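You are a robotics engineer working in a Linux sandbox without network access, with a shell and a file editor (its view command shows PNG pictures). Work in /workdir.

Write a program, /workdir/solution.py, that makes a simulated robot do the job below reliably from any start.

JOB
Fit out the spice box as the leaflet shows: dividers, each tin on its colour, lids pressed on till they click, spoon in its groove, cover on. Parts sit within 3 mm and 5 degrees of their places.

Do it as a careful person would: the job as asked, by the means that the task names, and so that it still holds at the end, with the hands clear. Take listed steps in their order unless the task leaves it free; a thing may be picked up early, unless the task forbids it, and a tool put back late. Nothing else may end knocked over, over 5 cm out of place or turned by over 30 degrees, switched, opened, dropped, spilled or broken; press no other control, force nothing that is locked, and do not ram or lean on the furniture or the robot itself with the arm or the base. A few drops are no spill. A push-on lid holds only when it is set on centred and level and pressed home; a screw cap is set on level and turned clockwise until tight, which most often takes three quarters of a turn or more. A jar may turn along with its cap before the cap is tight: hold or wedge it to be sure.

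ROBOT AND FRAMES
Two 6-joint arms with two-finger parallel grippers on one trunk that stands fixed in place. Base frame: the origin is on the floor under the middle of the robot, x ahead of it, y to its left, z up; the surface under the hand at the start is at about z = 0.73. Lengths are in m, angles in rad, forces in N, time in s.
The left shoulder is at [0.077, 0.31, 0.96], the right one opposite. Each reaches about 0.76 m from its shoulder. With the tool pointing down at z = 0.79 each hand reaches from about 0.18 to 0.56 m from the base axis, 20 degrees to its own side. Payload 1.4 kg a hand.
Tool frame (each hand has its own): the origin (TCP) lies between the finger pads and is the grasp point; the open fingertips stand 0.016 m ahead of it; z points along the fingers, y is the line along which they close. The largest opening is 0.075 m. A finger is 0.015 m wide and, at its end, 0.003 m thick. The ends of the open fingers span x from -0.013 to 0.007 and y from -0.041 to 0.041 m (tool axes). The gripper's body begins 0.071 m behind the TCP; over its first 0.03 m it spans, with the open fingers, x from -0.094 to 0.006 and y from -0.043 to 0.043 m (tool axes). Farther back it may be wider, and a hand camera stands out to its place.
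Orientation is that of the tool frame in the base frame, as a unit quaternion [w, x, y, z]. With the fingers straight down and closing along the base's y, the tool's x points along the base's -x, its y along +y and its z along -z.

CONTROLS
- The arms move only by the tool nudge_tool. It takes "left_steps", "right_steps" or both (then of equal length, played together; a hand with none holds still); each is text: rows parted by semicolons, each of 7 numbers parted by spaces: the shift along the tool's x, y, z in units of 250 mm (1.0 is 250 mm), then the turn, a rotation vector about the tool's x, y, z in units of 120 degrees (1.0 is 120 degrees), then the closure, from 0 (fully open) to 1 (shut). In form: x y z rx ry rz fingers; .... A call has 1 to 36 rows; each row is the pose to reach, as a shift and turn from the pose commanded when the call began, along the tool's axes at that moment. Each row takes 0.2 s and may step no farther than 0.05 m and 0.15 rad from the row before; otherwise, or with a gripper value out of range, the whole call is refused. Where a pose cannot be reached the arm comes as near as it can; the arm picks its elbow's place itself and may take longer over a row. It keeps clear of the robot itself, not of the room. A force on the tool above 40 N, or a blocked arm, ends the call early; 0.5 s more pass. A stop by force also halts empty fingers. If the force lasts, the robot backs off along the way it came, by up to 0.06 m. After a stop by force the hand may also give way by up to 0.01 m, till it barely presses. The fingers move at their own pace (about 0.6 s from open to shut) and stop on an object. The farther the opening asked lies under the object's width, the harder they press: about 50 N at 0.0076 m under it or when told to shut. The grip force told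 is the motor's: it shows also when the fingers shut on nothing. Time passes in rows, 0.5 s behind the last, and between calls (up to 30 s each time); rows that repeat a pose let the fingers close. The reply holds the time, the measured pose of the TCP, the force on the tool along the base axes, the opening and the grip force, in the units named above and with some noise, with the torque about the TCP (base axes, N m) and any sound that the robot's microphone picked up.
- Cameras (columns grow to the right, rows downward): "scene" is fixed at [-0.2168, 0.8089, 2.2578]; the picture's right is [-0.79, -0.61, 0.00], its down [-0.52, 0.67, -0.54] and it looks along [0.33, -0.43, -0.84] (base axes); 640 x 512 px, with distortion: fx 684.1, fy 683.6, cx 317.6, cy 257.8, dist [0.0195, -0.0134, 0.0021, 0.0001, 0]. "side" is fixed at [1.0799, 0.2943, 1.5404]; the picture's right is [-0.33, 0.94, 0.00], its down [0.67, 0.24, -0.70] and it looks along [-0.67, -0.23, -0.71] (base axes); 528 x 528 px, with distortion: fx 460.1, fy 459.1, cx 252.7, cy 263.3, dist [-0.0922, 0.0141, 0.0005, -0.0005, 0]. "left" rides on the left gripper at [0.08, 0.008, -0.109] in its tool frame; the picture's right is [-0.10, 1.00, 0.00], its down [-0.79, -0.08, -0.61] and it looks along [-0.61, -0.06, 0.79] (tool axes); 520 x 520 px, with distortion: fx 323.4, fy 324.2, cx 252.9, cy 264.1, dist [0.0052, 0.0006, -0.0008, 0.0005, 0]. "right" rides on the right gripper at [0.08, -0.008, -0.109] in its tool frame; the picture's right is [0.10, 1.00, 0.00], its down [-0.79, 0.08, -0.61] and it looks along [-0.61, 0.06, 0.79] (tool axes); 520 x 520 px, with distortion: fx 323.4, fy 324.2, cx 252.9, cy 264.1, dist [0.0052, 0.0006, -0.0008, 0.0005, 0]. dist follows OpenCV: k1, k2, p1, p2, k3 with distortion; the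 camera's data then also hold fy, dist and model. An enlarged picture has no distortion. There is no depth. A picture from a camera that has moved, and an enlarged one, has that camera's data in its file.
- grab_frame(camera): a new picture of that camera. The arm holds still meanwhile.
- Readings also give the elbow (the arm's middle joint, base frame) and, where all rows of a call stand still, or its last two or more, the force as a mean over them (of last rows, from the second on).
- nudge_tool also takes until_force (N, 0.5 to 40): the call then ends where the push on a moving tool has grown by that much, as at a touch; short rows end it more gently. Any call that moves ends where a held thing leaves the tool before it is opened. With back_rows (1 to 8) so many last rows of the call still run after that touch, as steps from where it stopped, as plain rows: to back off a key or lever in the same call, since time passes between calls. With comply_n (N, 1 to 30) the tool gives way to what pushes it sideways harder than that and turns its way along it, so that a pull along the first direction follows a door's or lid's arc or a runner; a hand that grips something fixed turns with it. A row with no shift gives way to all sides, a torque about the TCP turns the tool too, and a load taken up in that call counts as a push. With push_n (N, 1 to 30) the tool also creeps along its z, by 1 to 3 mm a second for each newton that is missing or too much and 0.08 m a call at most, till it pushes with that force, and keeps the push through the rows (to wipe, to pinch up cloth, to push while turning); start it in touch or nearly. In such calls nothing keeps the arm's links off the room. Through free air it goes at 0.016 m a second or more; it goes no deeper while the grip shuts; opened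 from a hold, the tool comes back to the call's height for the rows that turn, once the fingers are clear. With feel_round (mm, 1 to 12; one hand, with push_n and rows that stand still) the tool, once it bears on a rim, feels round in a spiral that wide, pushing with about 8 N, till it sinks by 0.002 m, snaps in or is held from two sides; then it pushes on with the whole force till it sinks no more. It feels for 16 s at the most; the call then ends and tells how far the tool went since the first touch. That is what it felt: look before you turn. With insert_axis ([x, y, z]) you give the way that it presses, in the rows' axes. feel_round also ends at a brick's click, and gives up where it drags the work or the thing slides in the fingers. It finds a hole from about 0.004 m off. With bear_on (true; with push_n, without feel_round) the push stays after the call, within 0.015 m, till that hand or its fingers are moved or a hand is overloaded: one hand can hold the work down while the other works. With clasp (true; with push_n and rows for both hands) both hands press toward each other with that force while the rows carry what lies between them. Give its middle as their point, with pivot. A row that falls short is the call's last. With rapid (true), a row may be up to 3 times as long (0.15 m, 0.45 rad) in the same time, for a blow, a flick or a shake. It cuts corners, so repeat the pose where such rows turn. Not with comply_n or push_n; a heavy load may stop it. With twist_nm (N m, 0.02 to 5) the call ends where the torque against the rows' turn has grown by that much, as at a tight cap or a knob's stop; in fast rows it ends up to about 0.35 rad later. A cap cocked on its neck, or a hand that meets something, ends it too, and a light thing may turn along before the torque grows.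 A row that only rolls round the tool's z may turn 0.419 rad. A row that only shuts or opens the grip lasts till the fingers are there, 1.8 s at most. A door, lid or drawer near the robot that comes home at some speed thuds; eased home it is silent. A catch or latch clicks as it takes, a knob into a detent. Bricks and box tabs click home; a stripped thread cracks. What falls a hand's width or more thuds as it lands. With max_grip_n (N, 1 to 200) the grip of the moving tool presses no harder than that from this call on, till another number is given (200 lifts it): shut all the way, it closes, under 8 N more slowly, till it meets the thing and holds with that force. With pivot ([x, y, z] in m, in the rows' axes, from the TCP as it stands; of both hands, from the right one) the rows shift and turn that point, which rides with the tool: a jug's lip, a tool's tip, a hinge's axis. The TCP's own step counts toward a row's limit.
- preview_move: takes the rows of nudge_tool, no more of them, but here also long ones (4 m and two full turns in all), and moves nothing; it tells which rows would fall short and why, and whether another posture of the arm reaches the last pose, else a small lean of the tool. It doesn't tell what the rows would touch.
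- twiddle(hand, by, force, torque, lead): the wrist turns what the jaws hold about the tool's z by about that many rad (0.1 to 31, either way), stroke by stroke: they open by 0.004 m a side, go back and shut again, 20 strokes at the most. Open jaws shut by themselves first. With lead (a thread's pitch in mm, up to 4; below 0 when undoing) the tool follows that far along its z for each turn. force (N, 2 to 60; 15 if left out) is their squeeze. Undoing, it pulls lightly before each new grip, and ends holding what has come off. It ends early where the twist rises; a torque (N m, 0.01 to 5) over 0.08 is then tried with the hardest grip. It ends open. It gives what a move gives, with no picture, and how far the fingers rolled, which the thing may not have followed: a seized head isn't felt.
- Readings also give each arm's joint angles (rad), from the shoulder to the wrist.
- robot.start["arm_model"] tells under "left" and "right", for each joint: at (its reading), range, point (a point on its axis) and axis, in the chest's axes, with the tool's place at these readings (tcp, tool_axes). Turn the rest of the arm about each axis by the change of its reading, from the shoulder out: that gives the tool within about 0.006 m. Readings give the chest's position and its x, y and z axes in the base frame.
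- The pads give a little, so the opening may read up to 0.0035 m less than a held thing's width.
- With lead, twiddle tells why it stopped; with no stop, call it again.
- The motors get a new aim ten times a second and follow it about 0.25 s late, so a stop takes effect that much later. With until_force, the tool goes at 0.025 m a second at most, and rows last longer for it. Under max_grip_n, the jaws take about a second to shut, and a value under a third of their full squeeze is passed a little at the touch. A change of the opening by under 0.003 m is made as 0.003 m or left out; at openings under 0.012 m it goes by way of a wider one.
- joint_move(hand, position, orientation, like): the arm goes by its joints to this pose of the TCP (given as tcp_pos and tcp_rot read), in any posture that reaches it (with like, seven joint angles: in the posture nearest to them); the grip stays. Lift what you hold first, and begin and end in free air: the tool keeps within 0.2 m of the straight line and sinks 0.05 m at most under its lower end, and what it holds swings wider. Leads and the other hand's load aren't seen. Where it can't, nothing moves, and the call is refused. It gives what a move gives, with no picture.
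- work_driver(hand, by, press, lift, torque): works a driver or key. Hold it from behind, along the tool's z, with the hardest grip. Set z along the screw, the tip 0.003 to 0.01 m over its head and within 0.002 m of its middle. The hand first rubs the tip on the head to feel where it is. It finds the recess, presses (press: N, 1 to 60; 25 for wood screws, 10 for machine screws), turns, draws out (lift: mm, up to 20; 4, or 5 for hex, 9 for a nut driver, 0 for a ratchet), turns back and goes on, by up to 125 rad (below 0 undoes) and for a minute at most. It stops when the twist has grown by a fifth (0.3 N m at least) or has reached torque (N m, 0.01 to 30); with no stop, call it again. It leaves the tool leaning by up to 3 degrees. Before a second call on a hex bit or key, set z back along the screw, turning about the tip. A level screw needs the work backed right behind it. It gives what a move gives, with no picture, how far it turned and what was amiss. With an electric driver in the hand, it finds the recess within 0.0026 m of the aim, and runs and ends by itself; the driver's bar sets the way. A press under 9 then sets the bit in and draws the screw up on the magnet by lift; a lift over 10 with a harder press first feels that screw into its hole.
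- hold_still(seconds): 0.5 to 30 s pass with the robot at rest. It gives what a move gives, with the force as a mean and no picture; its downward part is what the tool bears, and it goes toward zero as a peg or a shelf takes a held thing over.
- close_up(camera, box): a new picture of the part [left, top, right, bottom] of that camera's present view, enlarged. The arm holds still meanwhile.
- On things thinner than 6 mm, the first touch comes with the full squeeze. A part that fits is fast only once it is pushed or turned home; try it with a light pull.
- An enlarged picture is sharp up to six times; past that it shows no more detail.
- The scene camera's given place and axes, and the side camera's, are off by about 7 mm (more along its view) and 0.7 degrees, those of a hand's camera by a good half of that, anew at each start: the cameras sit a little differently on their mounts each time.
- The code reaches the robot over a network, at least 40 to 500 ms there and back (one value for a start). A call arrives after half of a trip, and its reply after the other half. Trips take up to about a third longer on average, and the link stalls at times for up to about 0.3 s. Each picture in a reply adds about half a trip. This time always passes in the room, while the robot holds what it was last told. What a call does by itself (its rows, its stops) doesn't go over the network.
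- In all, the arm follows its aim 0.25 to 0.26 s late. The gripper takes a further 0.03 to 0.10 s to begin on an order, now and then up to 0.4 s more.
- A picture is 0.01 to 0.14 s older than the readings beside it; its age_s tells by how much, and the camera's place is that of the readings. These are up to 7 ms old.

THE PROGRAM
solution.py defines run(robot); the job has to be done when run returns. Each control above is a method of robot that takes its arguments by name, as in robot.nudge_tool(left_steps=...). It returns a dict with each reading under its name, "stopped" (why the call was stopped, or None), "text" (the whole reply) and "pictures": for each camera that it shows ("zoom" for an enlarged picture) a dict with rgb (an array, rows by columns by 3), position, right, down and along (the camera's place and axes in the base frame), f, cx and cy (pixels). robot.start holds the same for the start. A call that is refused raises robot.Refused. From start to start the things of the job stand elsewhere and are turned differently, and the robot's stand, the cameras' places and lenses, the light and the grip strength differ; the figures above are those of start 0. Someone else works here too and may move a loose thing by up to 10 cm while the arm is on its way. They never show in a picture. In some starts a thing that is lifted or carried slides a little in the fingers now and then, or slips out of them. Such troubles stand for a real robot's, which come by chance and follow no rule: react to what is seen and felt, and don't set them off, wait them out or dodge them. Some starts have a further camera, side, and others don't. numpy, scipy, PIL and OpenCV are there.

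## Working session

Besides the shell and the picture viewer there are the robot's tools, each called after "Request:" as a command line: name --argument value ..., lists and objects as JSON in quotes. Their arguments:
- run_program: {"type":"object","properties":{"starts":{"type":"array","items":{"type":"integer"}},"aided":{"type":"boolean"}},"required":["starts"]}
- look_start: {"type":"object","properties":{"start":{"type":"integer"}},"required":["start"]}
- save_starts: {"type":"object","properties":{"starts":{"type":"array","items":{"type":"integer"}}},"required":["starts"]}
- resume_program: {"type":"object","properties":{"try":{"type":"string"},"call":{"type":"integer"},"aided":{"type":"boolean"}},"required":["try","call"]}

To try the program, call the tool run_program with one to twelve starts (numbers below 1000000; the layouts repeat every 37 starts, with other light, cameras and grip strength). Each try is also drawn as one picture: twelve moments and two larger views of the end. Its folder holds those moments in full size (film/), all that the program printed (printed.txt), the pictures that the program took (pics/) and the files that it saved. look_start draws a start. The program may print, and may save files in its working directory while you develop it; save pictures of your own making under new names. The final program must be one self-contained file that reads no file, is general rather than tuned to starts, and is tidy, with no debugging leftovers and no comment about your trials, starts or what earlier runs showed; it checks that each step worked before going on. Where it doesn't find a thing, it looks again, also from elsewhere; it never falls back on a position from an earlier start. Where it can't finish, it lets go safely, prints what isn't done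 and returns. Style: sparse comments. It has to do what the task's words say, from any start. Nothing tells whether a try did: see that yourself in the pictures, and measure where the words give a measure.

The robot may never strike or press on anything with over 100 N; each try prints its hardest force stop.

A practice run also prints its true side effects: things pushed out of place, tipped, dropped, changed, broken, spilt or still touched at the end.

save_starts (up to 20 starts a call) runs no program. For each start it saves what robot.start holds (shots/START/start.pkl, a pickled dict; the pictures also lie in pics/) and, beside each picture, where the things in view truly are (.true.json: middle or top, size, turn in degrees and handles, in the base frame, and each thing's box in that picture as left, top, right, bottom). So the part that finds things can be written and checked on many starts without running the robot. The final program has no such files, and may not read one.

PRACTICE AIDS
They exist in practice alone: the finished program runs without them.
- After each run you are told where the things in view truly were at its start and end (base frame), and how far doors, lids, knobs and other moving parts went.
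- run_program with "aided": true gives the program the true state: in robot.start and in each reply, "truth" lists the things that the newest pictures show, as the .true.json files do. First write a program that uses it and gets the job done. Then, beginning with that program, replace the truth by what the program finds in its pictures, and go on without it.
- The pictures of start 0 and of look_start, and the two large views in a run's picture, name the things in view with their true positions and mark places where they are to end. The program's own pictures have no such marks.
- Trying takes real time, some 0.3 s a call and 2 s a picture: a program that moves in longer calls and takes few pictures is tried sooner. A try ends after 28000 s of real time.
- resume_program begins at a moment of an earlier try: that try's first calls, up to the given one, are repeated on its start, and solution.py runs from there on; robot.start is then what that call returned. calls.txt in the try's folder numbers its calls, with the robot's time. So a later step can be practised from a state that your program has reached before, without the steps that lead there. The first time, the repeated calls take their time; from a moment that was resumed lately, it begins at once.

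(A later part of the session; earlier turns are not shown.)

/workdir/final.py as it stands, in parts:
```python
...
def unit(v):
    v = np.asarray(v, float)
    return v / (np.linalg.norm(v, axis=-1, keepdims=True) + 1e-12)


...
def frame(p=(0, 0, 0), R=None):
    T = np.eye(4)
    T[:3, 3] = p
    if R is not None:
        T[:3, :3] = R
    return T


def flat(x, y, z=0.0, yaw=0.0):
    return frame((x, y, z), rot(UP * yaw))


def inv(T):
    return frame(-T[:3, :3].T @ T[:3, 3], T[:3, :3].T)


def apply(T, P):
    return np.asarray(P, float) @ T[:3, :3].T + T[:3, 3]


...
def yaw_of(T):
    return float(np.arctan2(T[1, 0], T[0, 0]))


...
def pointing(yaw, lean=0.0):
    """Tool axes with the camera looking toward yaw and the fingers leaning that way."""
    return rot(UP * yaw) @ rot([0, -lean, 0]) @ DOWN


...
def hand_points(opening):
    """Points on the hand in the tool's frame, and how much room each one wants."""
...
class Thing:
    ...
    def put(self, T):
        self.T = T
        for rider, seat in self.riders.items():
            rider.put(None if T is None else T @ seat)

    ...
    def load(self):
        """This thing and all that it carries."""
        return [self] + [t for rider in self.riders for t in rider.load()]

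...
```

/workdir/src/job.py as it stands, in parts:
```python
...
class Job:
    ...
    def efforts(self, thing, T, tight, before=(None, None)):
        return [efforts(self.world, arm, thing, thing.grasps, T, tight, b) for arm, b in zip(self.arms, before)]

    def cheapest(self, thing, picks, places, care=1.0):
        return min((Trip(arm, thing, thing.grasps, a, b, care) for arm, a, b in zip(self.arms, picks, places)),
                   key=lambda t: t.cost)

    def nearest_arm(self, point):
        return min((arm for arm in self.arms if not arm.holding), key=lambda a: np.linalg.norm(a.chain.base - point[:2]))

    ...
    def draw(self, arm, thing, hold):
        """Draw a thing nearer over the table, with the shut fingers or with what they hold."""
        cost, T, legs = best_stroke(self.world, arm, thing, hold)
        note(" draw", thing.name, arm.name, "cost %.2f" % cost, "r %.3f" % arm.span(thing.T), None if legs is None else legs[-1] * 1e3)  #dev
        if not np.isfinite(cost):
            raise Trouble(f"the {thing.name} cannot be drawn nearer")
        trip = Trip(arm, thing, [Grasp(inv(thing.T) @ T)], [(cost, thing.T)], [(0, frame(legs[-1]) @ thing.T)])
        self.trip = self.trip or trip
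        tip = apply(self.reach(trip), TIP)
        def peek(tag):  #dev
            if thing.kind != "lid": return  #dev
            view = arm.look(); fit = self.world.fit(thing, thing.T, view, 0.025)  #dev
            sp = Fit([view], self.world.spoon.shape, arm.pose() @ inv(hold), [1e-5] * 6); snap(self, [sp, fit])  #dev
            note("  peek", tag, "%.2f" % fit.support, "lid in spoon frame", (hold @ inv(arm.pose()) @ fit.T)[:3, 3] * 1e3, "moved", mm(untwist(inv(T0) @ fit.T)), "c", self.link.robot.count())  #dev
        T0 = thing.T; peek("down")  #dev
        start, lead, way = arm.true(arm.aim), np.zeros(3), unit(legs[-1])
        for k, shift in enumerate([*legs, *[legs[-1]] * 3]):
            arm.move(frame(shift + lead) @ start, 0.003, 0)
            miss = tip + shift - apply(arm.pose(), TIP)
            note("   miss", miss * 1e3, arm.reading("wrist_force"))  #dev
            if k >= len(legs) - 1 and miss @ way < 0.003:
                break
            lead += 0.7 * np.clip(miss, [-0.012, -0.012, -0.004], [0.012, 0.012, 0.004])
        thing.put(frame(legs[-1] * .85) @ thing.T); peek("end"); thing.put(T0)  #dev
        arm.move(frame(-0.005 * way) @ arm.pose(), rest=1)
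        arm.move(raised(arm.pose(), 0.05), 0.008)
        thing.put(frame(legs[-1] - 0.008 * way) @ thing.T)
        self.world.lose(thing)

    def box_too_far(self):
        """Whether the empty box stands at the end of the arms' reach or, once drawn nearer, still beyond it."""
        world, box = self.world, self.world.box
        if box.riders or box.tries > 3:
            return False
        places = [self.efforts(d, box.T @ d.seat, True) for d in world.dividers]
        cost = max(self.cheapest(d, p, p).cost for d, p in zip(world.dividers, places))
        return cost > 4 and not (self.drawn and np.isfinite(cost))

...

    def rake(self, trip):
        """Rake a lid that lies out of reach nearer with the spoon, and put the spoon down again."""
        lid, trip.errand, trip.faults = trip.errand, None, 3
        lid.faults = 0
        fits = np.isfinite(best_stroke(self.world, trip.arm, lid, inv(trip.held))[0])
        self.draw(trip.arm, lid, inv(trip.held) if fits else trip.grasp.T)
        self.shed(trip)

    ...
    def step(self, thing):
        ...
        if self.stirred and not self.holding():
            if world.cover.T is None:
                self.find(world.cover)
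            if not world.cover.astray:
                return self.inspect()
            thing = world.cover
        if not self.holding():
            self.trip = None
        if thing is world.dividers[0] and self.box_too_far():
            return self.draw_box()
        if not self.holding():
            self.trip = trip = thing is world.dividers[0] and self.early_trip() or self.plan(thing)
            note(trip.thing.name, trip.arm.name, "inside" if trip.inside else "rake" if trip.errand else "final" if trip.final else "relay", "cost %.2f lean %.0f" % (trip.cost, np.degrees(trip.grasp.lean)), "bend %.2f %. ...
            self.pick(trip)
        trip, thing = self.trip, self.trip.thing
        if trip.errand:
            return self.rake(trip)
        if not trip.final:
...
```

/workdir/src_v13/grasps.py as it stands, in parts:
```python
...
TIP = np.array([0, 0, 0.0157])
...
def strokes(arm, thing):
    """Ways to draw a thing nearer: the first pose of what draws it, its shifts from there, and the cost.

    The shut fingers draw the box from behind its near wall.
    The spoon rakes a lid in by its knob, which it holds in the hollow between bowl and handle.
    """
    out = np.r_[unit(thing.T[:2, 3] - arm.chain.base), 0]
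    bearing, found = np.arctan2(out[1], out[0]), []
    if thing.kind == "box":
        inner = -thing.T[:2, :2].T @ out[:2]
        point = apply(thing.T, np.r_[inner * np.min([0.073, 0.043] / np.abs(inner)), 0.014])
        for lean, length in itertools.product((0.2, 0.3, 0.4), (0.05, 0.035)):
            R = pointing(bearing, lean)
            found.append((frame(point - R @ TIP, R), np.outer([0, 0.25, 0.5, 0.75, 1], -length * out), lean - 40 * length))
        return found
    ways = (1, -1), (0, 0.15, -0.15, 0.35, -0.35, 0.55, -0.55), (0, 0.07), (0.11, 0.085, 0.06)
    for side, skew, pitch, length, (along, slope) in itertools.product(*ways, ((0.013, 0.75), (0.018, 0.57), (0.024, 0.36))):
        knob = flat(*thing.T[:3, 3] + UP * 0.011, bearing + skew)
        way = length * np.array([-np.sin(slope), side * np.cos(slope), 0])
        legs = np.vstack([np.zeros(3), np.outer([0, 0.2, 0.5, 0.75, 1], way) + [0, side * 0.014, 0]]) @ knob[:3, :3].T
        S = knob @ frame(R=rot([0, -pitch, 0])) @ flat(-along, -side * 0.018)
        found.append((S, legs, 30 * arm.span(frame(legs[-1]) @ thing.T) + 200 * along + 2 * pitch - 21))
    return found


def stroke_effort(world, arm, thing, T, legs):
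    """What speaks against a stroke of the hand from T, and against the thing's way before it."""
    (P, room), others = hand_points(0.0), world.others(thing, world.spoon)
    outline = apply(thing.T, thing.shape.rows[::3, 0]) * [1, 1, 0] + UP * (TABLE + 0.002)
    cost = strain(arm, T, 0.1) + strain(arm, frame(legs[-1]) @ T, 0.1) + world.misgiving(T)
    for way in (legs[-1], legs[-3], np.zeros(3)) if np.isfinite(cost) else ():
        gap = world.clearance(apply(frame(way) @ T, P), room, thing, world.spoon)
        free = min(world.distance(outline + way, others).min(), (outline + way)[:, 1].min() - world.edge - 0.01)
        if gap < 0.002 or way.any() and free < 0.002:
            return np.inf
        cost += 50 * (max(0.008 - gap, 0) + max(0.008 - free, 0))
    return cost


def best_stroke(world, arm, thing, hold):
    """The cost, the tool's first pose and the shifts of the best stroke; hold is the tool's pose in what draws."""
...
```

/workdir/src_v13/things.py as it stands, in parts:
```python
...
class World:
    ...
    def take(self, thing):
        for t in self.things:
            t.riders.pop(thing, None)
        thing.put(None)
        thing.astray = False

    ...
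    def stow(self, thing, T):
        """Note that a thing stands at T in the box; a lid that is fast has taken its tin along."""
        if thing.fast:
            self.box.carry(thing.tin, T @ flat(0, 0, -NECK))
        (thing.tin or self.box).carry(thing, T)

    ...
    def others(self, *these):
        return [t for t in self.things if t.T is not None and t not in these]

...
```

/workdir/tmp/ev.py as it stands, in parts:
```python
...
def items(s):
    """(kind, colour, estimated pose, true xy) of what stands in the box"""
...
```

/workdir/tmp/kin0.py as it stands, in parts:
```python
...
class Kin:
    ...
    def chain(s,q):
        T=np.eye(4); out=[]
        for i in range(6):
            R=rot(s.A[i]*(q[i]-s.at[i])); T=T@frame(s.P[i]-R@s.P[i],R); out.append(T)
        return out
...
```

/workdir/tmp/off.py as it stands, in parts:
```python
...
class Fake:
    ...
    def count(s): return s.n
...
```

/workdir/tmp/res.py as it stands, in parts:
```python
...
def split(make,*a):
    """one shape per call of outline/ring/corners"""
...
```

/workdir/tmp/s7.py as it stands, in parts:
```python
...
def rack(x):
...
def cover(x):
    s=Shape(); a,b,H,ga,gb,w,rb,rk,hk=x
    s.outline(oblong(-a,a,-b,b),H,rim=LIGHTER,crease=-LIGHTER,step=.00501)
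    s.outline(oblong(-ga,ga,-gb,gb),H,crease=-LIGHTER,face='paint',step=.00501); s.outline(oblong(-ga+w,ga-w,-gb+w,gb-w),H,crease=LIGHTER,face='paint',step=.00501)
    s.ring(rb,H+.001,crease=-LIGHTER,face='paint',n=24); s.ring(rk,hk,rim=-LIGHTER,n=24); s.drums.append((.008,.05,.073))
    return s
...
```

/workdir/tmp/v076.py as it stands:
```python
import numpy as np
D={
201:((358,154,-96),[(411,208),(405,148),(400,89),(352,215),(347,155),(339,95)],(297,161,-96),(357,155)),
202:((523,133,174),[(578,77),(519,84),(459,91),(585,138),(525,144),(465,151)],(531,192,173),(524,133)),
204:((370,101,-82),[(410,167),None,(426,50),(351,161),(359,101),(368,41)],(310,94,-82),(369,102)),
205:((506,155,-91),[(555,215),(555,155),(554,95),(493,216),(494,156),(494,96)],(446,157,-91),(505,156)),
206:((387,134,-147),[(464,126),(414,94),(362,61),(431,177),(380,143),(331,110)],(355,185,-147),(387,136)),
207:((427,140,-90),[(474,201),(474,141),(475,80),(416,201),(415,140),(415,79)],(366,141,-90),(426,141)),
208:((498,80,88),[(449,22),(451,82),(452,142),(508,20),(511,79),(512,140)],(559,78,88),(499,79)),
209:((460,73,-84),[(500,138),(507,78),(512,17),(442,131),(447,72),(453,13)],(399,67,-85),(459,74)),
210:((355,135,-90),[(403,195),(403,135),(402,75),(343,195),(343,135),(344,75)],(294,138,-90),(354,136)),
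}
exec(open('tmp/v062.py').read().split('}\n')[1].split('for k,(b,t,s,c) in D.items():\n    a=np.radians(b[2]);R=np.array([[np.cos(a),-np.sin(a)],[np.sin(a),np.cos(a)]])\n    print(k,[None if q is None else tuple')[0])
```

```bash
cd /workdir && cat src/things.py; ls -t ck | head -5; ls ck | wc -l; ls runs | tail -15
```

```text
from hunt import *  #dev

RESTING = [0.02, 0.02, 0.002, 0.004, 0.004, 0.3]
FALLEN = [0.01, 0.01, 0.01, 0.15, 0.15, 0.15]


def turns(count, period=2 * np.pi):
    return np.arange(count) * period / count


# For each kind of thing that is not round: the turns at which to seek its pattern, and the poses that look alike in it.
SWEEPS = {"box": (turns(60), [np.eye(4)]),
          "rack": (turns(24, np.pi), [flat(0, y, 0, yaw) for y in (0, 0.034, -0.034) for yaw in turns(2)]),
          "spoon": (turns(90), [flat(0, 0, 0, yaw) for yaw in turns(2)]),
          "cover": (turns(24, np.pi), [flat(0, 0, 0, yaw) for yaw in turns(2, np.pi)])}
INSET = {"box": 0.02, "rack": 0.02, "cover": 0.02, "spoon": 0.0025}


class Thing:
    """Something on the table, with its pose T while that is known, and its seat in the box if it has one.

    It is astray while it lies tipped or on top of something.
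    """

    def __init__(self, kind, shape, pattern=None, radius=0.024, symmetry=24, seat=None, name=None, skin=None):
        self.kind, self.name, self.shape, self.pattern, self.skin = kind, name or kind, shape, pattern, skin
        self.radius, self.symmetry, self.seat = radius, turns(symmetry), seat
        self.T = self.last = self.home = self.tin = None
        self.done = self.fast = self.astray = False
        self.tries, self.faults, self.riders = 0, 0, {}

    def put(self, T):
        self.T = T
        for rider, seat in self.riders.items():
            rider.put(None if T is None else T @ seat)

    def stand(self, T):
        """T without the tilt that the thing would not keep in a grip."""
        keeps = self.astray and self.kind != "spoon" and (self.kind != "divider" or T[2, 2] < 0.97)
        return T if keeps else upright(T, self.kind == "spoon" or self.astray)

    def carry(self, rider, T):
        self.riders[rider] = inv(self.T) @ T
        rider.put(T)

    def load(self):
        """This thing and all that it carries."""
        return [self] + [t for rider in self.riders for t in rider.load()]

    def turned_round(self, T):
        """The pose with the ends of a tin swapped, and its label where it was."""
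        return T @ frame([0, 0, 0.0385], rot([np.pi, 0, 0]))

    def outline(self, T):
        """The shape to fit at the pose T."""
        if self.kind == "tin" and T[2, 2] < 0.9:
            return tin_shape(self.colour, True)
        if self.kind == "lid" and T[2, 2] < 0:
            return lid_shape(True)

        def parts(thing, T):
            return [(thing.shape, T)] + [p for rider, seat in thing.riders.items() for p in parts(rider, T @ seat)]
        return Group(parts(self, np.eye(4)))


class World:
    """The things, where they stand, and the room that they leave."""

    def __init__(self):
        self.box = Thing("box", box_shape(), FRAME_PATTERN, 0.1, 1)
        self.rack = Thing("rack", rack_shape(), RACK_PATTERN, 0.055, 1)
        self.leaflet = Thing("leaflet", leaflet_shape(), LEAFLET_PATTERN, 0.2, 1)
        self.dividers = [Thing("divider", divider_shape(0.09, (-0.03, 0.03)), None, 0.09, 2, flat(0, 0), "long divider",
                               divider_skin(0.09))]
        self.dividers += [Thing("divider", divider_shape(0.06), None, 0.06, 2, flat(x, 0, 0, np.pi / 2), "short divider",
                                divider_skin(0.06)) for x in (0.03, -0.03)]
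        self.tins = [Thing("tin", tin_shape(colour), tin_pattern(colour), seat=flat(*at), name=f"{colour} tin",
                           skin=tin_skin(colour))
                     for colour, at in SPOTS.items()]
        for tin, colour in zip(self.tins, SPOTS):
            tin.colour = colour
        self.lids = [Thing("lid", lid_shape(), LID_PATTERN, skin=LID_SKIN) for _ in SPOTS]
        self.spoon = Thing("spoon", spoon_shape(), SPOON_PATTERN, 0.054, 1, flat(0, -0.079, 0.02), skin=SPOON_SKIN)
        self.cover = Thing("cover", cover_shape(), COVER_PATTERN, 0.13, 2, flat(0, -0.0182, 0.02), skin=COVER_SKIN)
        self.rack.riders = {d: flat(0, y, 0.006) for d, y in zip(self.dividers, (0.034, 0, -0.034))}
        self.parts = [*self.dividers, *self.tins, *self.lids, self.spoon, self.cover]
        self.things = [self.box, self.leaflet, self.rack, *self.parts]
        self.edge, self.mishaps = AREA[2], []

    def todo(self):
        return [t for t in self.parts if not t.done]

    def filled(self):
        """The world as it will be with the lidded tins in the box."""
        later = copy.copy(self)
        later.things = [self.box, self.leaflet, self.cover, *map(copy.copy, self.tins)]
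        for tin in later.things[3:]:
            tin.T = self.box.T @ tin.seat @ flat(0, 0, 0.016)
        return later

    def take(self, thing):
        for t in self.things:
            t.riders.pop(thing, None)
        thing.put(None)
        thing.astray = False

    def lose(self, thing):
        if thing.T is not None:
            thing.last = thing.T
        self.take(thing)

    def stow(self, thing, T):
        """Note that a thing stands at T in the box; a lid that is fast has taken its tin along."""
        if thing.fast:
            self.box.carry(thing.tin, T @ flat(0, 0, -NECK))
        (thing.tin or self.box).carry(thing, T)

    def offset(self, thing):
        return inv(self.box.T @ thing.seat) @ thing.T

    def placed(self, thing):
        """Whether a thing stands near enough to its seat; the slots centre a divider that is down in them."""
        X = self.offset(thing)
        turned = len(thing.symmetry) < 3 and abs(wrap(yaw_of(X), 2 * np.pi / len(thing.symmetry))) > 0.065
        near = 0.004 if thing.kind == "divider" else min(0.0019 + 0.0001 * thing.tries, 0.0025)
        return not turned and np.hypot(*X[:2, 3]) < near

    def misgiving(self, T):
        """What speaks against a pose of the tool that is like one at which something went wrong."""
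        cost = 0.0
        for bad in self.mishaps:
            X = inv(bad) @ T
            tips = (np.sum(X[:3, 3] ** 2) + 0.02 ** 2 * (1 - X[1, 1] ** 2)) / 0.013 ** 2
            cost += 0.5 * np.exp(-tips) * (1 + np.exp(-(3 - np.trace(X[:3, :3])) / 0.2 ** 2))
        return cost

    def others(self, *these):
        return [t for t in self.things if t.T is not None and t not in these]

    def scene(self, *without):
        return [(t.shape, t.T) for t in self.others(self.leaflet, *without)]

    def around(self, thing, T):
        """Shapes and poses of what may hide a thing at T."""
        return [(t.shape, t.T) for t in self.others(self.leaflet, thing.tin, *thing.load())
                if np.linalg.norm(t.T[:2, 3] - T[:2, 3]) < t.radius + thing.radius + 0.1]

    def distance(self, P, things):
        gap = np.full(len(P), 1.0)
        for t in things:
            near = np.linalg.norm(P[:, :2] - t.T[:2, 3], axis=1) < 1.5 * t.radius + 0.09
            if near.any():
                gap[near] = np.minimum(gap[near], t.shape.distance(apply(inv(t.T), P[near])))
        return gap

    def clearance(self, P, room, *ignored):
        """The least gap between points, less the room that each wants, and anything around."""
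        fixed = np.minimum(P[:, 1] - self.edge + 0.01, P[:, 2] - TABLE + 0.006)
        return float(np.min(np.minimum(fixed, self.distance(P, self.others(*ignored))) - room))

    def headroom(self, T):
        """The gap between a hand at T, with what it may hold, and the leaflet or the wall."""
        P = apply(T, np.vstack([hand_points(0.075)[0][::3], lattice((-0.025,) * 3, (0.025, 0.025, 0.04), 0.03)]))
        leaflet = [] if self.leaflet.T is None else [self.leaflet]
        return float(min(self.distance(P, leaflet).min(), P[:, 1].min() - self.edge))

    def best_views(self, thing, T, views, count):
        def worth(view):
            P = apply(T, thing.shape.rows[::4, 0])
            seen = view.clear(view.project(P)) & (apply(inv(view.T), P)[:, 2] > 0.03)
            return seen.mean() ** 2 * unit(view.T[:3, 3] - T[:3, 3])[2] / np.linalg.norm(view.T[:3, 3] - T[:3, 3])
        return [v for v in sorted(views, key=worth, reverse=True)[:count] if worth(v) > 0.05]

    def fit(self, thing, T, view, within=0.012, turn=0.08):
        """Fit a thing that stands on the table to one view."""
        sigma = np.array(FALLEN if thing.astray else RESTING)
        if len(thing.symmetry) > 2:
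            sigma[5], turn = 0.001, 0
        if thing is self.spoon and within > 0.015:
            sigma[2:5] = 0.005, 0.1, 0.15
        search = [within, within, within / 2 * thing.astray, 0, 0, turn]
        return Fit([view], thing.outline(T), T, sigma, self.around(thing, T), search)

    def locate(self, thing, plan):
        """Find a thing in the plan's views; returns how sure that is, or 0 where it is not found."""
        solid = self.others(thing, self.spoon, *self.dividers)

        def taken(xy):
            P = np.column_stack([xy, np.full(len(xy), TABLE + 0.005)])
            return (self.distance(P, solid) < INSET.get(thing.kind, 0.012)) | (xy[:, 1] < self.edge - 0.01)

        yaws, doubts = SWEEPS.get(thing.kind, ([0.0], [np.eye(4)]))
        sure, places = 0.0, plan.seek(thing.pattern, yaws, 9, taken=taken)
        for k, (score, x, y, yaw) in enumerate(places):
            if score < max(0.42, 0.75 * places[0][0]) or k > 2 and sure > 0.4:
                break
            for doubt in doubts:
                T = flat(x, y, TABLE + FLOOR * (thing is self.box), yaw) @ doubt
                fits = [self.fit(thing, T, view, 0.018, 0.12) for view in self.best_views(thing, T, plan.views, 2)]
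                fits = [f for f in fits if f.count > 12 and self.distance(f.T[None, :3, 3] + 0.005 * UP, solid) > 0]
                if fits and score * np.mean([f.support for f in fits]) > sure:
                    sure, best = score * np.mean([f.support for f in fits]), max(fits, key=lambda f: f.support * f.count ** 0.5)
        thing.sure = sure  #dev
        if sure < 0.2:
            return 0.0
        again = self.fit(thing, thing.stand(best.T), best.traces[0].view, 0.018, 0.04)
        thing.put(thing.stand(max(best, again, key=lambda f: f.support).T))
        return sure

    def straighten(self, views, centre):
        """Set views right by the large things, and then by the one that stands nearest to this point."""
        marks = [t for t in (self.box, self.rack, self.cover) if t.T is not None]
        near = min(marks, key=lambda t: np.linalg.norm(t.T[:2, 3] - centre[:2]) + (t is self.cover))
        whole = Group([(t.outline(t.T), inv(near.T) @ t.T) for t in marks])
        for view, (shape, within) in itertools.product(views, ((whole, 0.022), (near.outline(near.T), 0.008))):
            fit = Fit([view], shape, near.T, [0.01, 0.01, 0.005, 0.01, 0.01, 0.02], (), [within, within, 0, 0, 0, 0.04])
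            self.tried0 = getattr(self, "tried0", "") + " %.2f/%d" % (fit.support, fit.count)  #dev
            if fit.count > 150 and fit.support > 0.4:
                view.T = near.T @ inv(fit.T) @ view.T

    def guesses(self, thing, views, centre):
        """Poses near this point in which a thing may have come to rest, each with a score."""
        others, found = self.others(thing, thing.fast and thing.tin), [] if thing.T is None else [(0.7, thing.T)]
        if thing.last is not None and thing.last[2, 3] < TABLE + 0.06:
            found += [(0.7, thing.last), (0.7, flat(*thing.last[:2, 3], TABLE + FLOOR, yaw_of(thing.last)))]
        if thing.kind == "divider":
            alike = [apply(t.T, t.shape.rows[:, 0]) for t in others if t.kind == "divider"]
            return found + PlankHunt(thing.skin, views, alike).along_edges(thing.radius, centre)
        places = lattice(np.r_[centre[:2] - 0.15, TABLE + 0.005], np.r_[centre[:2] + 0.15, TABLE + 0.135], 0.008)
        alike = [apply(t.T, t.shape.rows[:, 0]) for t in others if t.kind in ("tin", "lid")]
        if thing.kind == "tin":
            found.append((0.7, self.box.T @ thing.seat))
            alike.append(apply(self.box.T @ thing.seat, np.insert(disc(0.023, 0.004), 2, 0, 1)))
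        places = places[self.distance(places, others) > 0.001]
        if thing.kind == "lid" and not thing.fast:
            x, y, z = places.T
            low = places[(x > 0.2) & (y > self.edge) & (np.abs(z - TABLE - 0.025) < 0.01)]
            found += [(score, T @ OVERTURNED) for score, T in Hunt(HOLLOW_SKIN, views, alike).seek(low, 4)]
        hunted = Hunt(thing.skin, views, alike).seek(places)
        return found + (self.cover_guesses([T for _, T in hunted], views) if thing is self.cover else hunted)

    def cover_guesses(self, poses, views):
        """The likeliest poses of the cover that have its knob where one of these has it."""
        knob, fits = frame(COVER_SKIN.heart), []
        stages = ([0, 0, 0, 0.3, 0.3, 0.3], (0.008, 0.006)), ([0.008, 0.008, 0.015, 0, 0, 0], (0.005, 0.003, 0.002))
        for T, view, yaw in itertools.product(poses, views, turns(6, np.pi)):
            T = flat(*apply(T, COVER_SKIN.heart), yaw) @ inv(knob)
            for search, reach in stages:
                fit = Fit([view], self.cover.shape, T, [0.02] * 3 + [0.3] * 3, (), search, reach, about=knob)
                T = fit.T
            fits.append(fit)
        return [(0.8, fit.T) for fit in sorted(fits, key=lambda f: -f.count * f.support)[:3]]

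    def hunt(self, thing, views, centre):
        """Find a thing that may have fallen near this point; returns how sure that is, or 0 where it is not found."""
        others, thing.astray = self.others(thing, thing.fast and thing.tin), True
        if thing.kind == "divider":
            self.straighten(views, centre)
        sigma = np.r_[FALLEN[:5], FALLEN[5] if len(thing.symmetry) < 3 else 0.001]

        def tried(score, T):
            scene, shape = self.around(thing, T), thing.outline(T)
            for search in ([0.004, 0.004, 0.006, 0.1, 0.1, 0], [0.002, 0.002, 0.002, 0.05, 0.05, 0]):
                T = Fit(views, shape, T, sigma, scene, search, (0.004, 0.003, 0.002)).T
            fits = [Fit([view], shape, T, sigma / 5, scene) for view in views]
            P = apply(T, thing.shape.rows[:, 0])
            gaps = np.minimum(self.distance(P, others), P[:, 2] - TABLE)
            rests = P[:, 2].min() > TABLE - 0.009 and gaps.min() < 0.016 and self.distance(P.mean(0)[None], others) > -0.004
            worth = score * sum(f.count for f in fits) / (sum(f.sought for f in fits) + 20) * bool(rests)
            self.tried.append((score, worth, gaps.min(), T, fits))  #dev
            return worth, score, T

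        found = [tried(*guess) for guess in self.guesses(thing, views, centre)]
        sure, score, T = max(found, key=lambda f: f[0], default=(0, 0, None))
        if sure and thing.kind == "tin" and T[2, 2] < 0.5:
            sure, score, T = max((sure, score, T), tried(score, thing.turned_round(T)), key=lambda f: f[0])
        overturned = sure and thing.kind == "lid" and T[2, 2] < 0
        if sure < {"tin": 0.22, "divider": 0.46}.get(thing.kind, 0.45 if overturned else 0.4):
            thing.astray = False
            return 0.0
        thing.astray = T[2, 2] < np.cos(0.08) or T[2, 3] > TABLE + 0.006 or thing.kind == "divider"
        thing.put(T if thing.astray else flat(*T[:2, 3], TABLE, yaw_of(T)))
        return sure

    def review(self, thing, views):
        """Place anew what a thing may have struck as it fell."""
        for t in self.others(thing, self.box, self.leaflet, *self.box.load(), *self.dividers):
            if np.linalg.norm(t.T[:2, 3] - thing.T[:2, 3]) < 0.1 + t.radius + thing.radius:
                fits = [self.fit(t, t.T, view, 0.018) for view in self.best_views(t, t.T, views, 2)]
                fit = max(fits, key=lambda f: f.count, default=None)
                if fit and fit.count > 30 and fit.support > 0.55:
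                    t.put(t.stand(fit.T))

    def find_room(self, views):
        """Find the leaflet, and the table's right edge, just behind which stands the wall."""
        plan = Plan(views, (*AREA[:1], 0.95, -0.7, 0.6), 0.008, 0.25)
        _, x, y, yaw = plan.seek(LEAFLET_PATTERN, np.linspace(-0.6, 0.6, 31))[0]
        self.leaflet.put(flat(x, y, TABLE, yaw))
        rows = (plan.xy[:, 0, 0] > 0.3) & (plan.xy[:, 0, 0] < 0.7)
        wood = np.percentile(plan.layer("table", 0.0)[rows], 70, axis=0) > 0.5
        self.edge = plan.xy[0, np.argmax(wood), 1]
17.3740_0.5179_0.0781_0.8755_0.3443_-0.1771_1.0094.pkl
16.8730_0.4538_0.0672_0.8241_0.3439_-0.1776_1.0093.pkl
15.8960_0.5572_0.0873_0.8430_0.3432_-0.1779_1.0100.pkl
14.4060_0.4652_0.1626_0.8694_0.3305_-0.1553_1.0219.pkl
13.9260_0.5124_0.0980_0.8310_0.3302_-0.1557_1.0218.pkl
1807
074_start198
074_start199
074_start200
075_start190
075_start196
076_start201
076_start202
076_start203
076_start204
076_start205
076_start206
076_start207
076_start208
076_start209
076_start210
```

```bash
cd /workdir && cat > tmp/p203.py <<'EOF'
import sys; sys.path.insert(0,'/workdir')
from devkit import *
from job import *
import glob,pickle,os
fs=[f for f in sorted(glob.glob('/workdir/ck/*.pkl'),key=os.path.getmtime,reverse=True) if float(os.path.basename(f).split('_')[0])<1.4]
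for f in fs:
    try: J,n,name=pickle.load(open(f,'rb'))
    except Exception as e: continue
    if name!='S': continue
    b=J.world.box.T
    print(os.path.basename(f)[:8],np.round(b[:2,3]*1e3),round(np.degrees(yaw_of(b))), f if b[0,3]>0.53 else '')
EOF
./py tmp/p203.py | sort -k2 | tail -30; cat dry.py | head -60
```

```text
0.6930_0 [527. 128.] -97 
0.7490_0 [527. 128.] -97 
0.7810_0 [527. 128.] -97 
0.7830_0 [527. 128.] -97 
0.6880_0 [529. 149.] -91 
0.6950_0 [529. 149.] -91 
0.6880_0 [529. 150.] -91 
0.6920_0 [529. 150.] -91 
0.6840_0 [532. 176.] -4 /workdir/ck/0.6840_0.2543_0.4286_1.0023_0.2801_-0.3032_0.9997.pkl
0.7080_0 [532. 176.] -4 /workdir/ck/0.7080_0.2579_0.4253_0.9988_0.2795_-0.3006_1.0008.pkl
0.7000_0 [532. 177.] -4 /workdir/ck/0.7000_0.2579_0.4255_0.9982_0.2798_-0.3008_1.0006.pkl
0.7020_0 [532. 177.] -4 /workdir/ck/0.7020_0.2577_0.4253_0.9980_0.2799_-0.3002_1.0002.pkl
0.8710_0 [532. 177.] -4 /workdir/ck/0.8710_0.2457_0.4274_1.0101_0.2797_-0.3003_0.9991.pkl
0.7310_0 [568.  65.] -88 /workdir/ck/0.7310_0.2693_0.4352_1.0014_0.2930_-0.3078_0.9946.pkl
0.7320_0 [568.  65.] -88 /workdir/ck/0.7320_0.2707_0.4362_0.9977_0.2899_-0.3081_0.9995.pkl
0.8510_0 [568.  65.] -88 /workdir/ck/0.8510_0.2791_0.4330_0.9989_0.2916_-0.3069_0.9992.pkl
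0.8250_0 [569.  65.] -88 /workdir/ck/0.8250_0.2778_0.4327_0.9975_0.2914_-0.3066_0.9981.pkl
0.8350_0 [569.  65.] -88 /workdir/ck/0.8350_0.2677_0.4398_0.9969_0.2908_-0.3075_0.9985.pkl
0.8410_0 [569.  65.] -88 /workdir/ck/0.8410_0.2683_0.4406_0.9963_0.2922_-0.3080_0.9991.pkl
0.8580_0 [569.  65.] -88 /workdir/ck/0.8580_0.2683_0.4406_0.9970_0.2915_-0.3075_0.9988.pkl
0.8580_0 [569.  65.] -88 /workdir/ck/0.8580_0.2685_0.4414_0.9971_0.2921_-0.3085_0.9992.pkl
0.6780_0 [569.  66.] -88 /workdir/ck/0.6780_0.2791_0.4340_0.9961_0.2904_-0.3039_0.9991.pkl
0.6980_0 [569. 125.] -7 /workdir/ck/0.6980_0.2691_0.4224_0.9990_0.2809_-0.3098_0.9987.pkl
0.7300_0 [570. 126.] -6 /workdir/ck/0.7300_0.2628_0.4228_0.9952_0.2798_-0.3096_0.9974.pkl
0.7550_0 [571. 126.] -7 /workdir/ck/0.7550_0.2631_0.4212_0.9973_0.2800_-0.3119_0.9972.pkl
0.6680_0 [580. 105.] -89 /workdir/ck/0.6680_0.2720_0.4334_0.9997_0.3036_-0.3093_1.0009.pkl
0.6010_0 [580. 106.] -88 /workdir/ck/0.6010_0.2726_0.4357_1.0021_0.3003_-0.3091_1.0033.pkl
0.6130_0 [580. 106.] -89 /workdir/ck/0.6130_0.2763_0.4329_0.9985_0.3025_-0.3055_0.9984.pkl
0.7530_0 [581. 106.] -88 /workdir/ck/0.7530_0.2709_0.4339_0.9989_0.3034_-0.3091_1.0011.pkl
0.6420_0 [581. 106.] -89 /workdir/ck/0.6420_0.2770_0.4308_0.9970_0.3028_-0.3056_0.9997.pkl
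"""dry run of solution.py on a recorded survey, with a perfect arm and perfect fits: finds plain bugs"""
import sys; sys.path.insert(0,'/workdir')
from off import *; import devkit, job, fit, things, runpy, os, time
def make(run):
    A,V,T,B,G=loadcal(run); log=pickle.load(open(run+'/log.pkl','rb')); s=Stub(); s.start=log[0][2]; J=Job(s); W=J.world
    for a in J.arms: a.errors,a.mount=A[a.name].errors,A[a.name].mount
    vs=[v for v in V if v.n==0 or v.opening<.01]+[v for v in V if v.n and v.opening>.07][::2]
    W.box.put(B); W.find_room(vs); P=Plan(vs); J.clutter=np.array([[0.,0.]])
    for t in [W.cover,W.rack,*sorted(W.tins,key=lambda t:'black' in t.name),*W.lids,W.spoon]: W.locate(t,P)
    J.start0=s.start; J.link.robot=None; return J
def dry(J):
    P=loadpic('/workdir/runs/012_start0/pics/018_left.png')
    class Fake:
        Refused=KeyboardInterrupt; start=dict(J.link.last); last=dict(J.link.last,stopped=None,text=''); width=0
        def put(s,h,T):
            q=np.zeros(7); q[JOINTS]=[a for a in J.arms if a.name==h][0].chain.joints(T)
            s.last=dict(s.last,**{h+'_tcp_pos':list(T[:3,3]),h+'_tcp_rot':to_quat(T[:3,:3]),h+'_joint angles':list(q)})
        def nudge_tool(s,**k):
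            for h in('left','right'):
                if h+'_steps' in k:
                    r=np.array(k[h+'_steps'].split(';')[-1].split(),float); s.put(h,frame(s.last[h+'_tcp_pos'],from_quat(s.last[h+'_tcp_rot']))@twist(r[:6]*ROW))
                    s.last[h+'_opening']=max(.075*(1-r[6]),Fake.width); s.last["heard"]="snap"
            return s.last
        def hold_still(s,**k): return s.last
        def preview_move(s,**k): return {'text':'every row is in reach'}
        def joint_move(s,hand,position,orientation,like): s.put(hand,frame(position,from_quat(orientation))); return s.last
        def grab_frame(s,camera,**k):
            T=frame(s.last[camera+'_tcp_pos'],from_quat(s.last[camera+'_tcp_rot']))@MOUNT[camera]
            p=dict(P,position=T[:3,3],right=T[:3,0],down=T[:3,1],along=T[:3,2]); return {'pictures':{camera:p,'zoom':p}}
        close_up=grab_frame
    pick=Job.pick
    def p2(s,trip): Fake.width=trip.grasp.width-.001; return pick(s,trip)
    def fake(s,views,shape,guess,sigma,*a,**k): assert len(sigma)==6; s.T,s.support,s.count,s.spread,s.info=guess,1.,100,np.full(6,1e-4),np.eye(6)*1e8
    def beg(R): J.link.robot=R; devkit.refresh(J); J.clutter=np.array([[0.,0.]]); Job.after=lambda *a:None; return J
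    init=Fit.__init__; Job.pick=p2; Fit.__init__=fake; devkit.checkpoint=lambda *a:None; devkit.begin=beg
    job.snap=lambda *a:None; os.chdir('/workdir/tmp'); open('notes.txt','w'); t0=time.time(); runpy.run_path('/workdir/solution.py')['run'](Fake())
    print(' '.join(l.split()[0][:3]+':'+(lambda w:w[0][0].upper()+w[1][0]+w[5])(l[max(l.find(' left '),l.find(' right ')):].split()) for l in open('notes.txt') if ' cost ' in l),'%.0fs'%(time.time()-t0))
    Job.pick=pick; Fit.__init__=init
if __name__=='__main__':
    for n in sys.argv[1:] or ['0']:
        f=f'/workdir/tmp/dry{n}.pkl'
        if not os.path.exists(f): pickle.dump(make([r for r in RUNS if r.endswith('start'+n)][0]),open(f,'wb'))
        print(n,end=' '); dry(pickle.load(open(f,'rb')))
```

```bash
cd /workdir && cat > tmp/q203.py <<'EOF'
import sys; sys.path.insert(0,'/workdir')
from devkit import *
from job import *
import glob,pickle,os,time
J,n,name=pickle.load(open('/workdir/ck/0.7300_0.2628_0.4228_0.9952_0.2798_-0.3096_0.9974.pkl','rb'))
import job
class S: start=J.start0; Refused=Exception
N=job.Job(S())
for a,b in zip(J.world.things,N.world.things):
    for k,v in b.__dict__.items():
        if k not in('T','done','riders','last','tin','fast','tries') and not (a.kind=='lid' and k in('seat','name')) or k not in a.__dict__: a.__dict__[k]=v
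for a,b in [(J,N),(J.link,N.link),(J.world,N.world),*zip(J.arms,N.arms)]:
    for k,v in b.__dict__.items(): a.__dict__.setdefault(k,v)
W=J.world
print(W.cover.T[:3,3]*1e3,W.rack.T[:3,3]*1e3,W.leaflet.T[:3,3]*1e3)
def costs(x,y,yaw):
    # true middle -> box frame origin
    T=flat(x,y,W.box.T[2,3],np.radians(yaw))@flat(0,0.01825); W.box.put(T)
    out=[]
    for d in W.dividers:
        p=J.efforts(d,W.box.T@d.seat,True); k=J.efforts(d,d.T,False)
        a=J.cheapest(d,p,p); b=J.cheapest(d,k,p)
        out.append('%5.1f/%5.1f %s'%(a.cost,b.cost,b.arm.name[0]))
    for t in W.tins:
        p=J.efforts(t,W.box.T@t.seat,True); out.append('%5.1f'%J.cheapest(t,p,p).cost)
    return ' '.join(out)
if __name__=='__main__':
    for x,y,yaw in [(.558,.104,-7),(.585,.2,-13),(.57,.21,-13),(.56,.21,-13),(.555,.21,-13),(.548,.21,-13),(.54,.21,-13),(.53,.21,-13),(.51,.21,-13),(.548,.2,-13),(.548,.22,-13)]:
        print(x,y,yaw,costs(x,y,yaw),flush=True)
EOF
./py tmp/q203.py; ./py tmp/tile.py tmp/t203b.png 3 520 runs/076_start203/pics/{056,060,062,065,081,083}_left.png; sed -n 45,80p runs/076_start203/calls.txt | tr '\n' ';'
```

```text
[614.5 415.4 730.6] [411.  366.5 730.2] [744. 180. 730.]
0.558 0.104 -7   1.5/  1.4 l   inf/  inf l   1.6/  0.9 l   3.3   1.1   0.5   3.8   1.4   0.5
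0.585 0.2 -13   1.6/  1.4 l   inf/  inf l   3.8/  2.0 l   4.0   1.5   0.6   3.7   1.5   0.6
0.57 0.21 -13   1.3/  1.1 l   inf/  inf l   1.3/  0.8 l   3.3   1.1   0.4   3.0   1.0   0.4
0.56 0.21 -13   1.1/  0.9 l   inf/  inf l   1.0/  0.6 l   2.7   1.0   0.4   2.4   0.8   0.4
0.555 0.21 -13   1.0/  0.9 l   inf/  inf l   0.8/  0.5 l   2.4   0.9   0.4   2.3   0.8   0.4
0.548 0.21 -13   1.0/  0.8 l   inf/  inf l   0.7/  0.5 l   2.1   0.8   0.4   2.1   0.7   0.4
0.54 0.21 -13   0.8/  0.7 l  19.2/ 10.6 l   0.7/  0.4 l   1.9   0.7   0.3   1.9   0.6   0.4
0.53 0.21 -13   0.7/  0.6 l   5.6/  2.9 l   0.6/  0.4 l   1.7   0.6   0.3   1.7   0.5   0.3
0.51 0.21 -13   0.5/  0.4 l   1.4/  0.8 l   0.5/  0.3 l   1.1   0.4   0.3   1.2   0.3   0.3
0.548 0.2 -13   1.0/  0.8 l   inf/  inf l   0.8/  0.5 l   2.2   0.8   0.4   2.2   0.8   0.4
0.548 0.22 -13   1.0/  0.7 l   inf/  inf l   0.7/  0.4 l   2.1   0.7   0.4   2.1   0.6   0.4
45 100.9 s nudge_tool;46 101.1 s grab_frame;47 104.4 s nudge_tool;48 104.7 s grab_frame;49 109.8 s nudge_tool;50 110.0 s grab_frame;51 114.2 s nudge_tool;52 115.2 s nudge_tool;53 116.9 s nudge_tool;54 119.1 s nudge_tool;55 121.2 s nudge_tool;56 123.4 s nudge_tool;57 124.8 s nudge_tool;58 125.9 s nudge_tool;59 127.0 s nudge_tool;60 128.4 s nudge_tool;61 131.0 s nudge_tool;62 134.0 s nudge_tool;63 134.2 s grab_frame;64 137.5 s nudge_tool;65 137.8 s grab_frame;66 143.0 s nudge_tool;67 143.2 s grab_frame;68 147.4 s nudge_tool;69 148.3 s nudge_tool;70 149.9 s nudge_tool;71 151.7 s nudge_tool;72 153.4 s nudge_tool;73 155.4 s nudge_tool;74 156.8 s nudge_tool;75 158.2 s nudge_tool;76 159.4 s nudge_tool;77 160.7 s nudge_tool;78 163.3 s nudge_tool;79 166.1 s nudge_tool;80 166.3 s grab_frame;
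```

View /workdir/tmp/t203b.png

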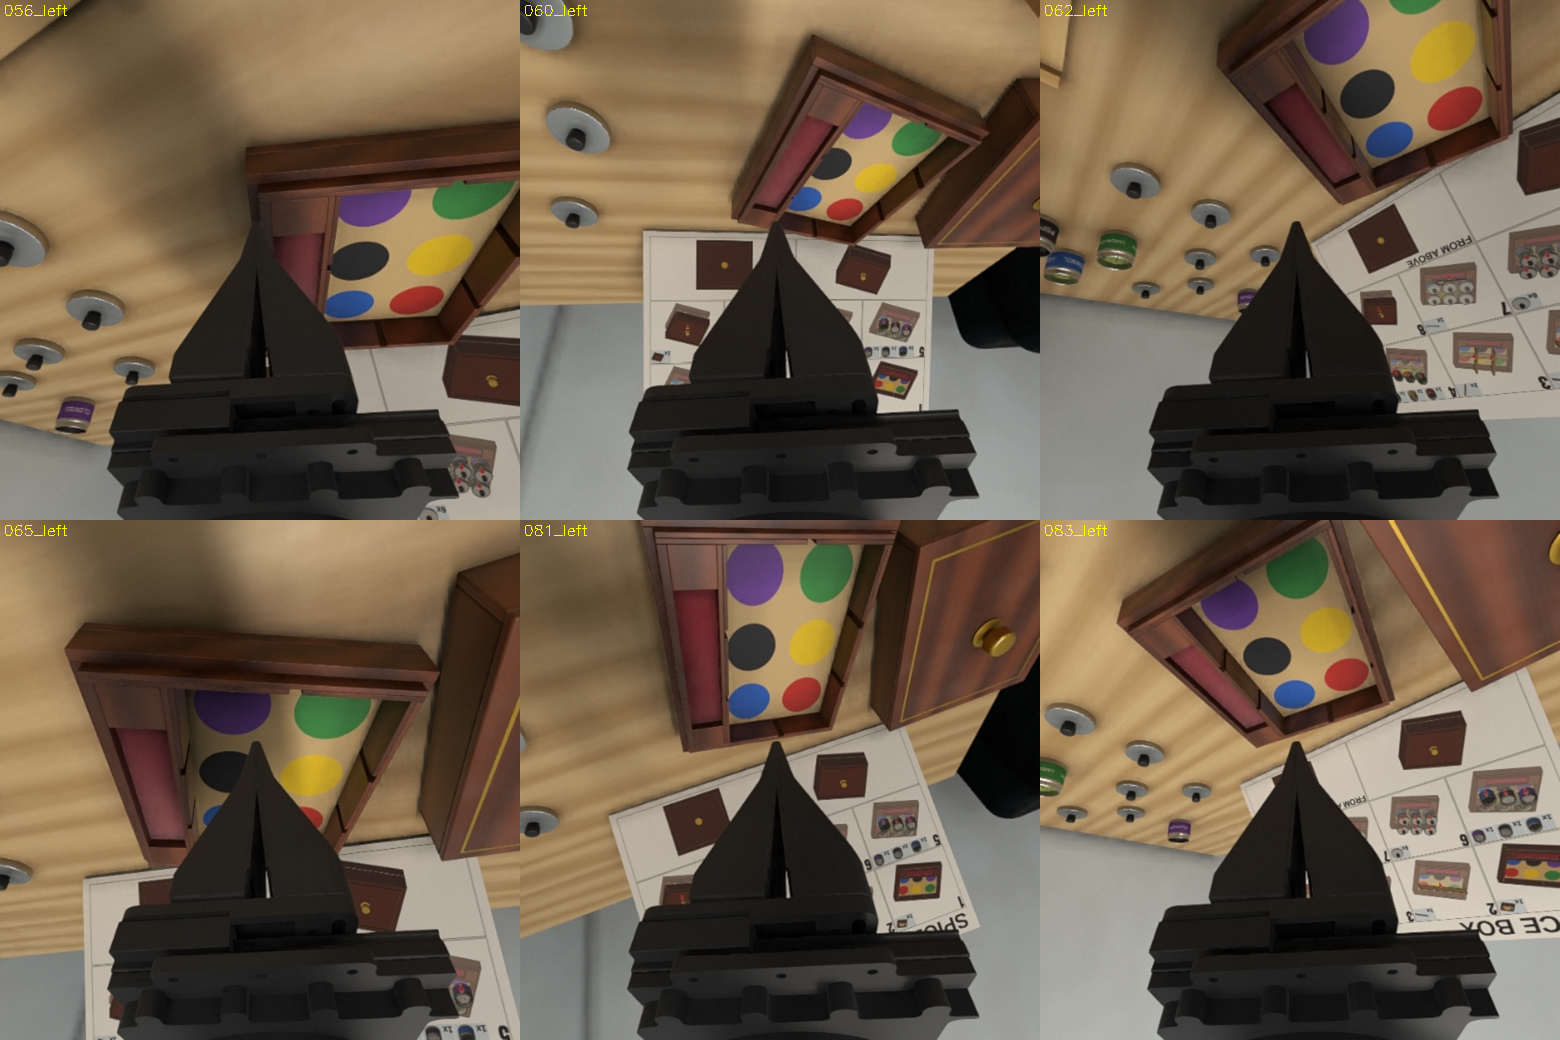

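```bash
cd /workdir && cp -r src src_v14 && cat tmp/ed.py && cat > tmp/e77.py <<'EOF'
import sys; sys.path.insert(0,'/workdir/tmp')
def sub(f,a,b):
    s=open(f).read(); assert s.count(a)==1,(f,a,s.count(a)); open(f,'w').write(s.replace(a,b))
J='/workdir/src/job.py'; G='/workdir/src/grasps.py'
s=open(J).read(); i=s.index('    def box_too_far(self):'); j=s.index('    def rake(self, trip):')
new='''    def seat_cost(self, divider, shift=(0, 0, 0)):
        """The cost of setting in this divider or, into the empty box, the hardest one; the box is taken as shifted."""
        box, T = self.world.box, self.world.box.T
        dividers = [divider] if box.riders or divider.astray else self.world.dividers
        box.put(frame(shift) @ T)
        places = [self.efforts(d, box.T @ d.seat, True) for d in dividers]
        box.put(T)
        return max(self.cheapest(d, p, p).cost for d, p in zip(dividers, places))

    def box_too_far(self, divider):
        """Whether the box stands at the end of the arms' reach or, once drawn nearer or in use, beyond it."""
        box = self.world.box
        if box.tries > 4 or not all(rider.done for rider in box.riders):
            return False
        cost = self.seat_cost(divider)
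        return cost > 4 and not ((self.drawn or box.riders) and np.isfinite(cost))

    def draw_box(self, divider):
        """Draw the box nearer; after the first time by no more than is needed."""
        box = self.world.box
        arm = self.nearest_arm(box.T[:3, 3])
        little = np.r_[0.012 * unit(arm.chain.base - box.T[:2, 3]), 0]
        box.draws = (0.03,) if self.drawn and np.isfinite(self.seat_cost(divider, little)) else (0.05, 0.035)
        box.tries += 1
        self.draw(arm, box, np.eye(4))
        self.drawn = True

'''
open(J,'w').write(s[:i]+new+s[j:])
sub(J,'''        if thing is world.dividers[0] and self.box_too_far():
            return self.draw_box()''','''        if thing.kind == "divider" and self.box_too_far(thing):
            return self.draw_box(thing)''')
sub(G,'''        inner = -thing.T[:2, :2].T @ out[:2]
        point = apply(thing.T, np.r_[inner * np.min([0.073, 0.043] / np.abs(inner)), 0.014])
        for lean, length in itertools.product((0.2, 0.3, 0.4), (0.05, 0.035)):
            R = pointing(bearing, lean)
            found.append((frame(point - R @ TIP, R), np.outer([0, 0.25, 0.5, 0.75, 1], -length * out), lean - 40 * length))
        return found
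''','''        inner, floor = -thing.T[:2, :2].T @ out[:2], np.array([0.073, 0.043])
        sides = (0, 0.03, -0.03) if thing.riders else (0,)
        for side, lean, length in itertools.product(sides, (0.2, 0.3, 0.4), thing.draws):
            xy = np.clip(inner * np.min(floor / np.abs(inner)) + side * inner[::-1] * [-1, 1], -floor, floor)
            R, legs = pointing(bearing, lean), np.outer([0, 0.25, 0.5, 0.75, 1], -length * out)
            lever = abs(inner[0] * (xy[1] + 0.018) - inner[1] * xy[0])
            found.append((frame(apply(thing.T, np.r_[xy, 0.014]) - R @ TIP, R), legs, lean - 40 * length + 10 * lever))
        return found
''')
sub(G,'''    (P, room), others = hand_points(0.0), world.others(thing, world.spoon)''','''    (P, room), others = hand_points(0.0), world.others(*thing.load(), world.spoon)''')
sub('/workdir/src/things.py','''self.tries, self.faults, self.riders = 0, 0, {}''','''self.tries, self.faults, self.riders, self.draws = 0, 0, {}, ()''')
EOF
./py tmp/e77.py && cat > tmp/r203.py <<'EOF'
exec(open('/workdir/tmp/q203.py').read().split("if __name__")[0])
L,S1,S2=W.dividers
def test(x,y,yaw,inside,drawn):
    W.box.riders={}
    W.box.put(flat(x,y,W.box.T[2,3],np.radians(yaw))@flat(0,0.01825))
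    for d in W.dividers: d.done=False; W.take(d)
    for d in inside: W.stow(d,W.box.T@d.seat); d.done=True
    J.drawn=drawn; d=[d for d in W.dividers if not d.done][0]; t0=time.time()
    far=J.box_too_far(d); t1=time.time()-t0; out=''
    if far:
        def draw(arm,thing,hold):
            c,T,legs=best_stroke(W,arm,thing,hold)
            print('     ',arm.name,'cost %.2f'%c, None if T is None else (np.round(apply(inv(W.box.T)@T,TIP)*1e3),np.round(legs[-1]*1e3)))
        J.draw=draw; W.box.tries=0; J.draw_box(d); W.box.tries=0
    print(x,y,yaw,len(inside),drawn,far,'%.1fs'%t1)
for t in W.tins+W.lids+[W.spoon]: pass
test(.558,.104,-7,[],False); test(.548,.21,-13,[L],True); test(.585,.2,-13,[L],False); test(.585,.2,-13,[L],True)
test(.57,.15,172,[L],False); test(.57,.15,20,[L],False); test(.58,.15,-30,[L],False); test(.58,.15,150,[L,S1],False); test(.58,.12,-90,[],False); test(.58,.12,-90,[L],False); test(.45,.12,-90,[L],False)
EOF
./py tmp/r203.py
cat > tmp/sp.py <<'EOF'
import numpy as np,re
for f in('tmp/v062.py','tmp/v068.py','tmp/v076.py'):
    g={}; exec('D={'+open(f).read().split('D={')[1].split('}\n')[0]+'}',g); o=[]
    for k,(b,t,s,c) in g['D'].items():
        a=np.radians(b[2]);R=np.array([[np.cos(a),-np.sin(a)],[np.sin(a),np.cos(a)]])
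        o.append(R.T@(np.array(s[:2])-b[:2])-[0,18.25-79])
    o=np.array(o); print(np.round(o[:,0],1),np.round(o.mean(0),2),np.round(o.std(0),2))
EOF
./py tmp/sp.py
```

```text
def sub(f,a,b,n=1):
    f='/workdir/src/'+f; s=open(f).read(); assert a in s,(f,a); open(f,'w').write(s.replace(a,b,n))
def between(f,a,b,new):
    f='/workdir/src/'+f; s=open(f).read(); i=s.index(a); j=s.index(b,i) if b else len(s); open(f,'w').write(s[:i]+new+s[j:])
[614.5 415.4 730.6] [411.  366.5 730.2] [744. 180. 730.]
      left cost -1.62 (array([-73.,  16.,  14.]), array([-47.,  17.,  -0.]))
0.558 0.104 -7 0 False True 0.6s
      left cost inf None
0.548 0.21 -13 1 True True 0.1s
      left cost -1.50 (array([-71., -35.,  14.]), array([-49.,   8.,  -0.]))
0.585 0.2 -13 1 False True 0.1s
      left cost -1.50 (array([-71., -35.,  14.]), array([-49.,   8.,  -0.]))
0.585 0.2 -13 1 True True 0.1s
0.57 0.15 172 1 False False 0.4s
0.57 0.15 20 1 False False 0.2s
      left cost -1.73 (array([-65., -43.,  14.]), array([-48.,  12.,  -0.]))
0.58 0.15 -30 1 False True 0.1s
      left cost -1.55 (array([73., 16., 14.]), array([-48.,  15.,  -0.]))
0.58 0.15 150 2 False True 0.1s
      left cost -1.62 (array([-14., -43.,  14.]), array([-47.,  16.,  -0.]))
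0.58 0.12 -90 0 False True 0.3s
0.58 0.12 -90 1 False False 0.1s
0.45 0.12 -90 1 False False 0.3s
[-1.2 -0.9  1.  -1.6 -0.1 -0.6 -0.2 -0.  -2.   0.3  0.4] [-0.45 -0.38] [0.87 0.6 ]
[ 0.1 -0.4  1.1 -0.1 -1.   0.1 -0.3 -1.   0.3 -0.  -1.1 -0.7] [-0.26  0.19] [0.61 0.73]
[-0.6 -1.8 -1.4 -1.  -0.9 -1.   0.1 -0.4 -3. ] [-1.11  0.1 ] [0.85 0.61]
```

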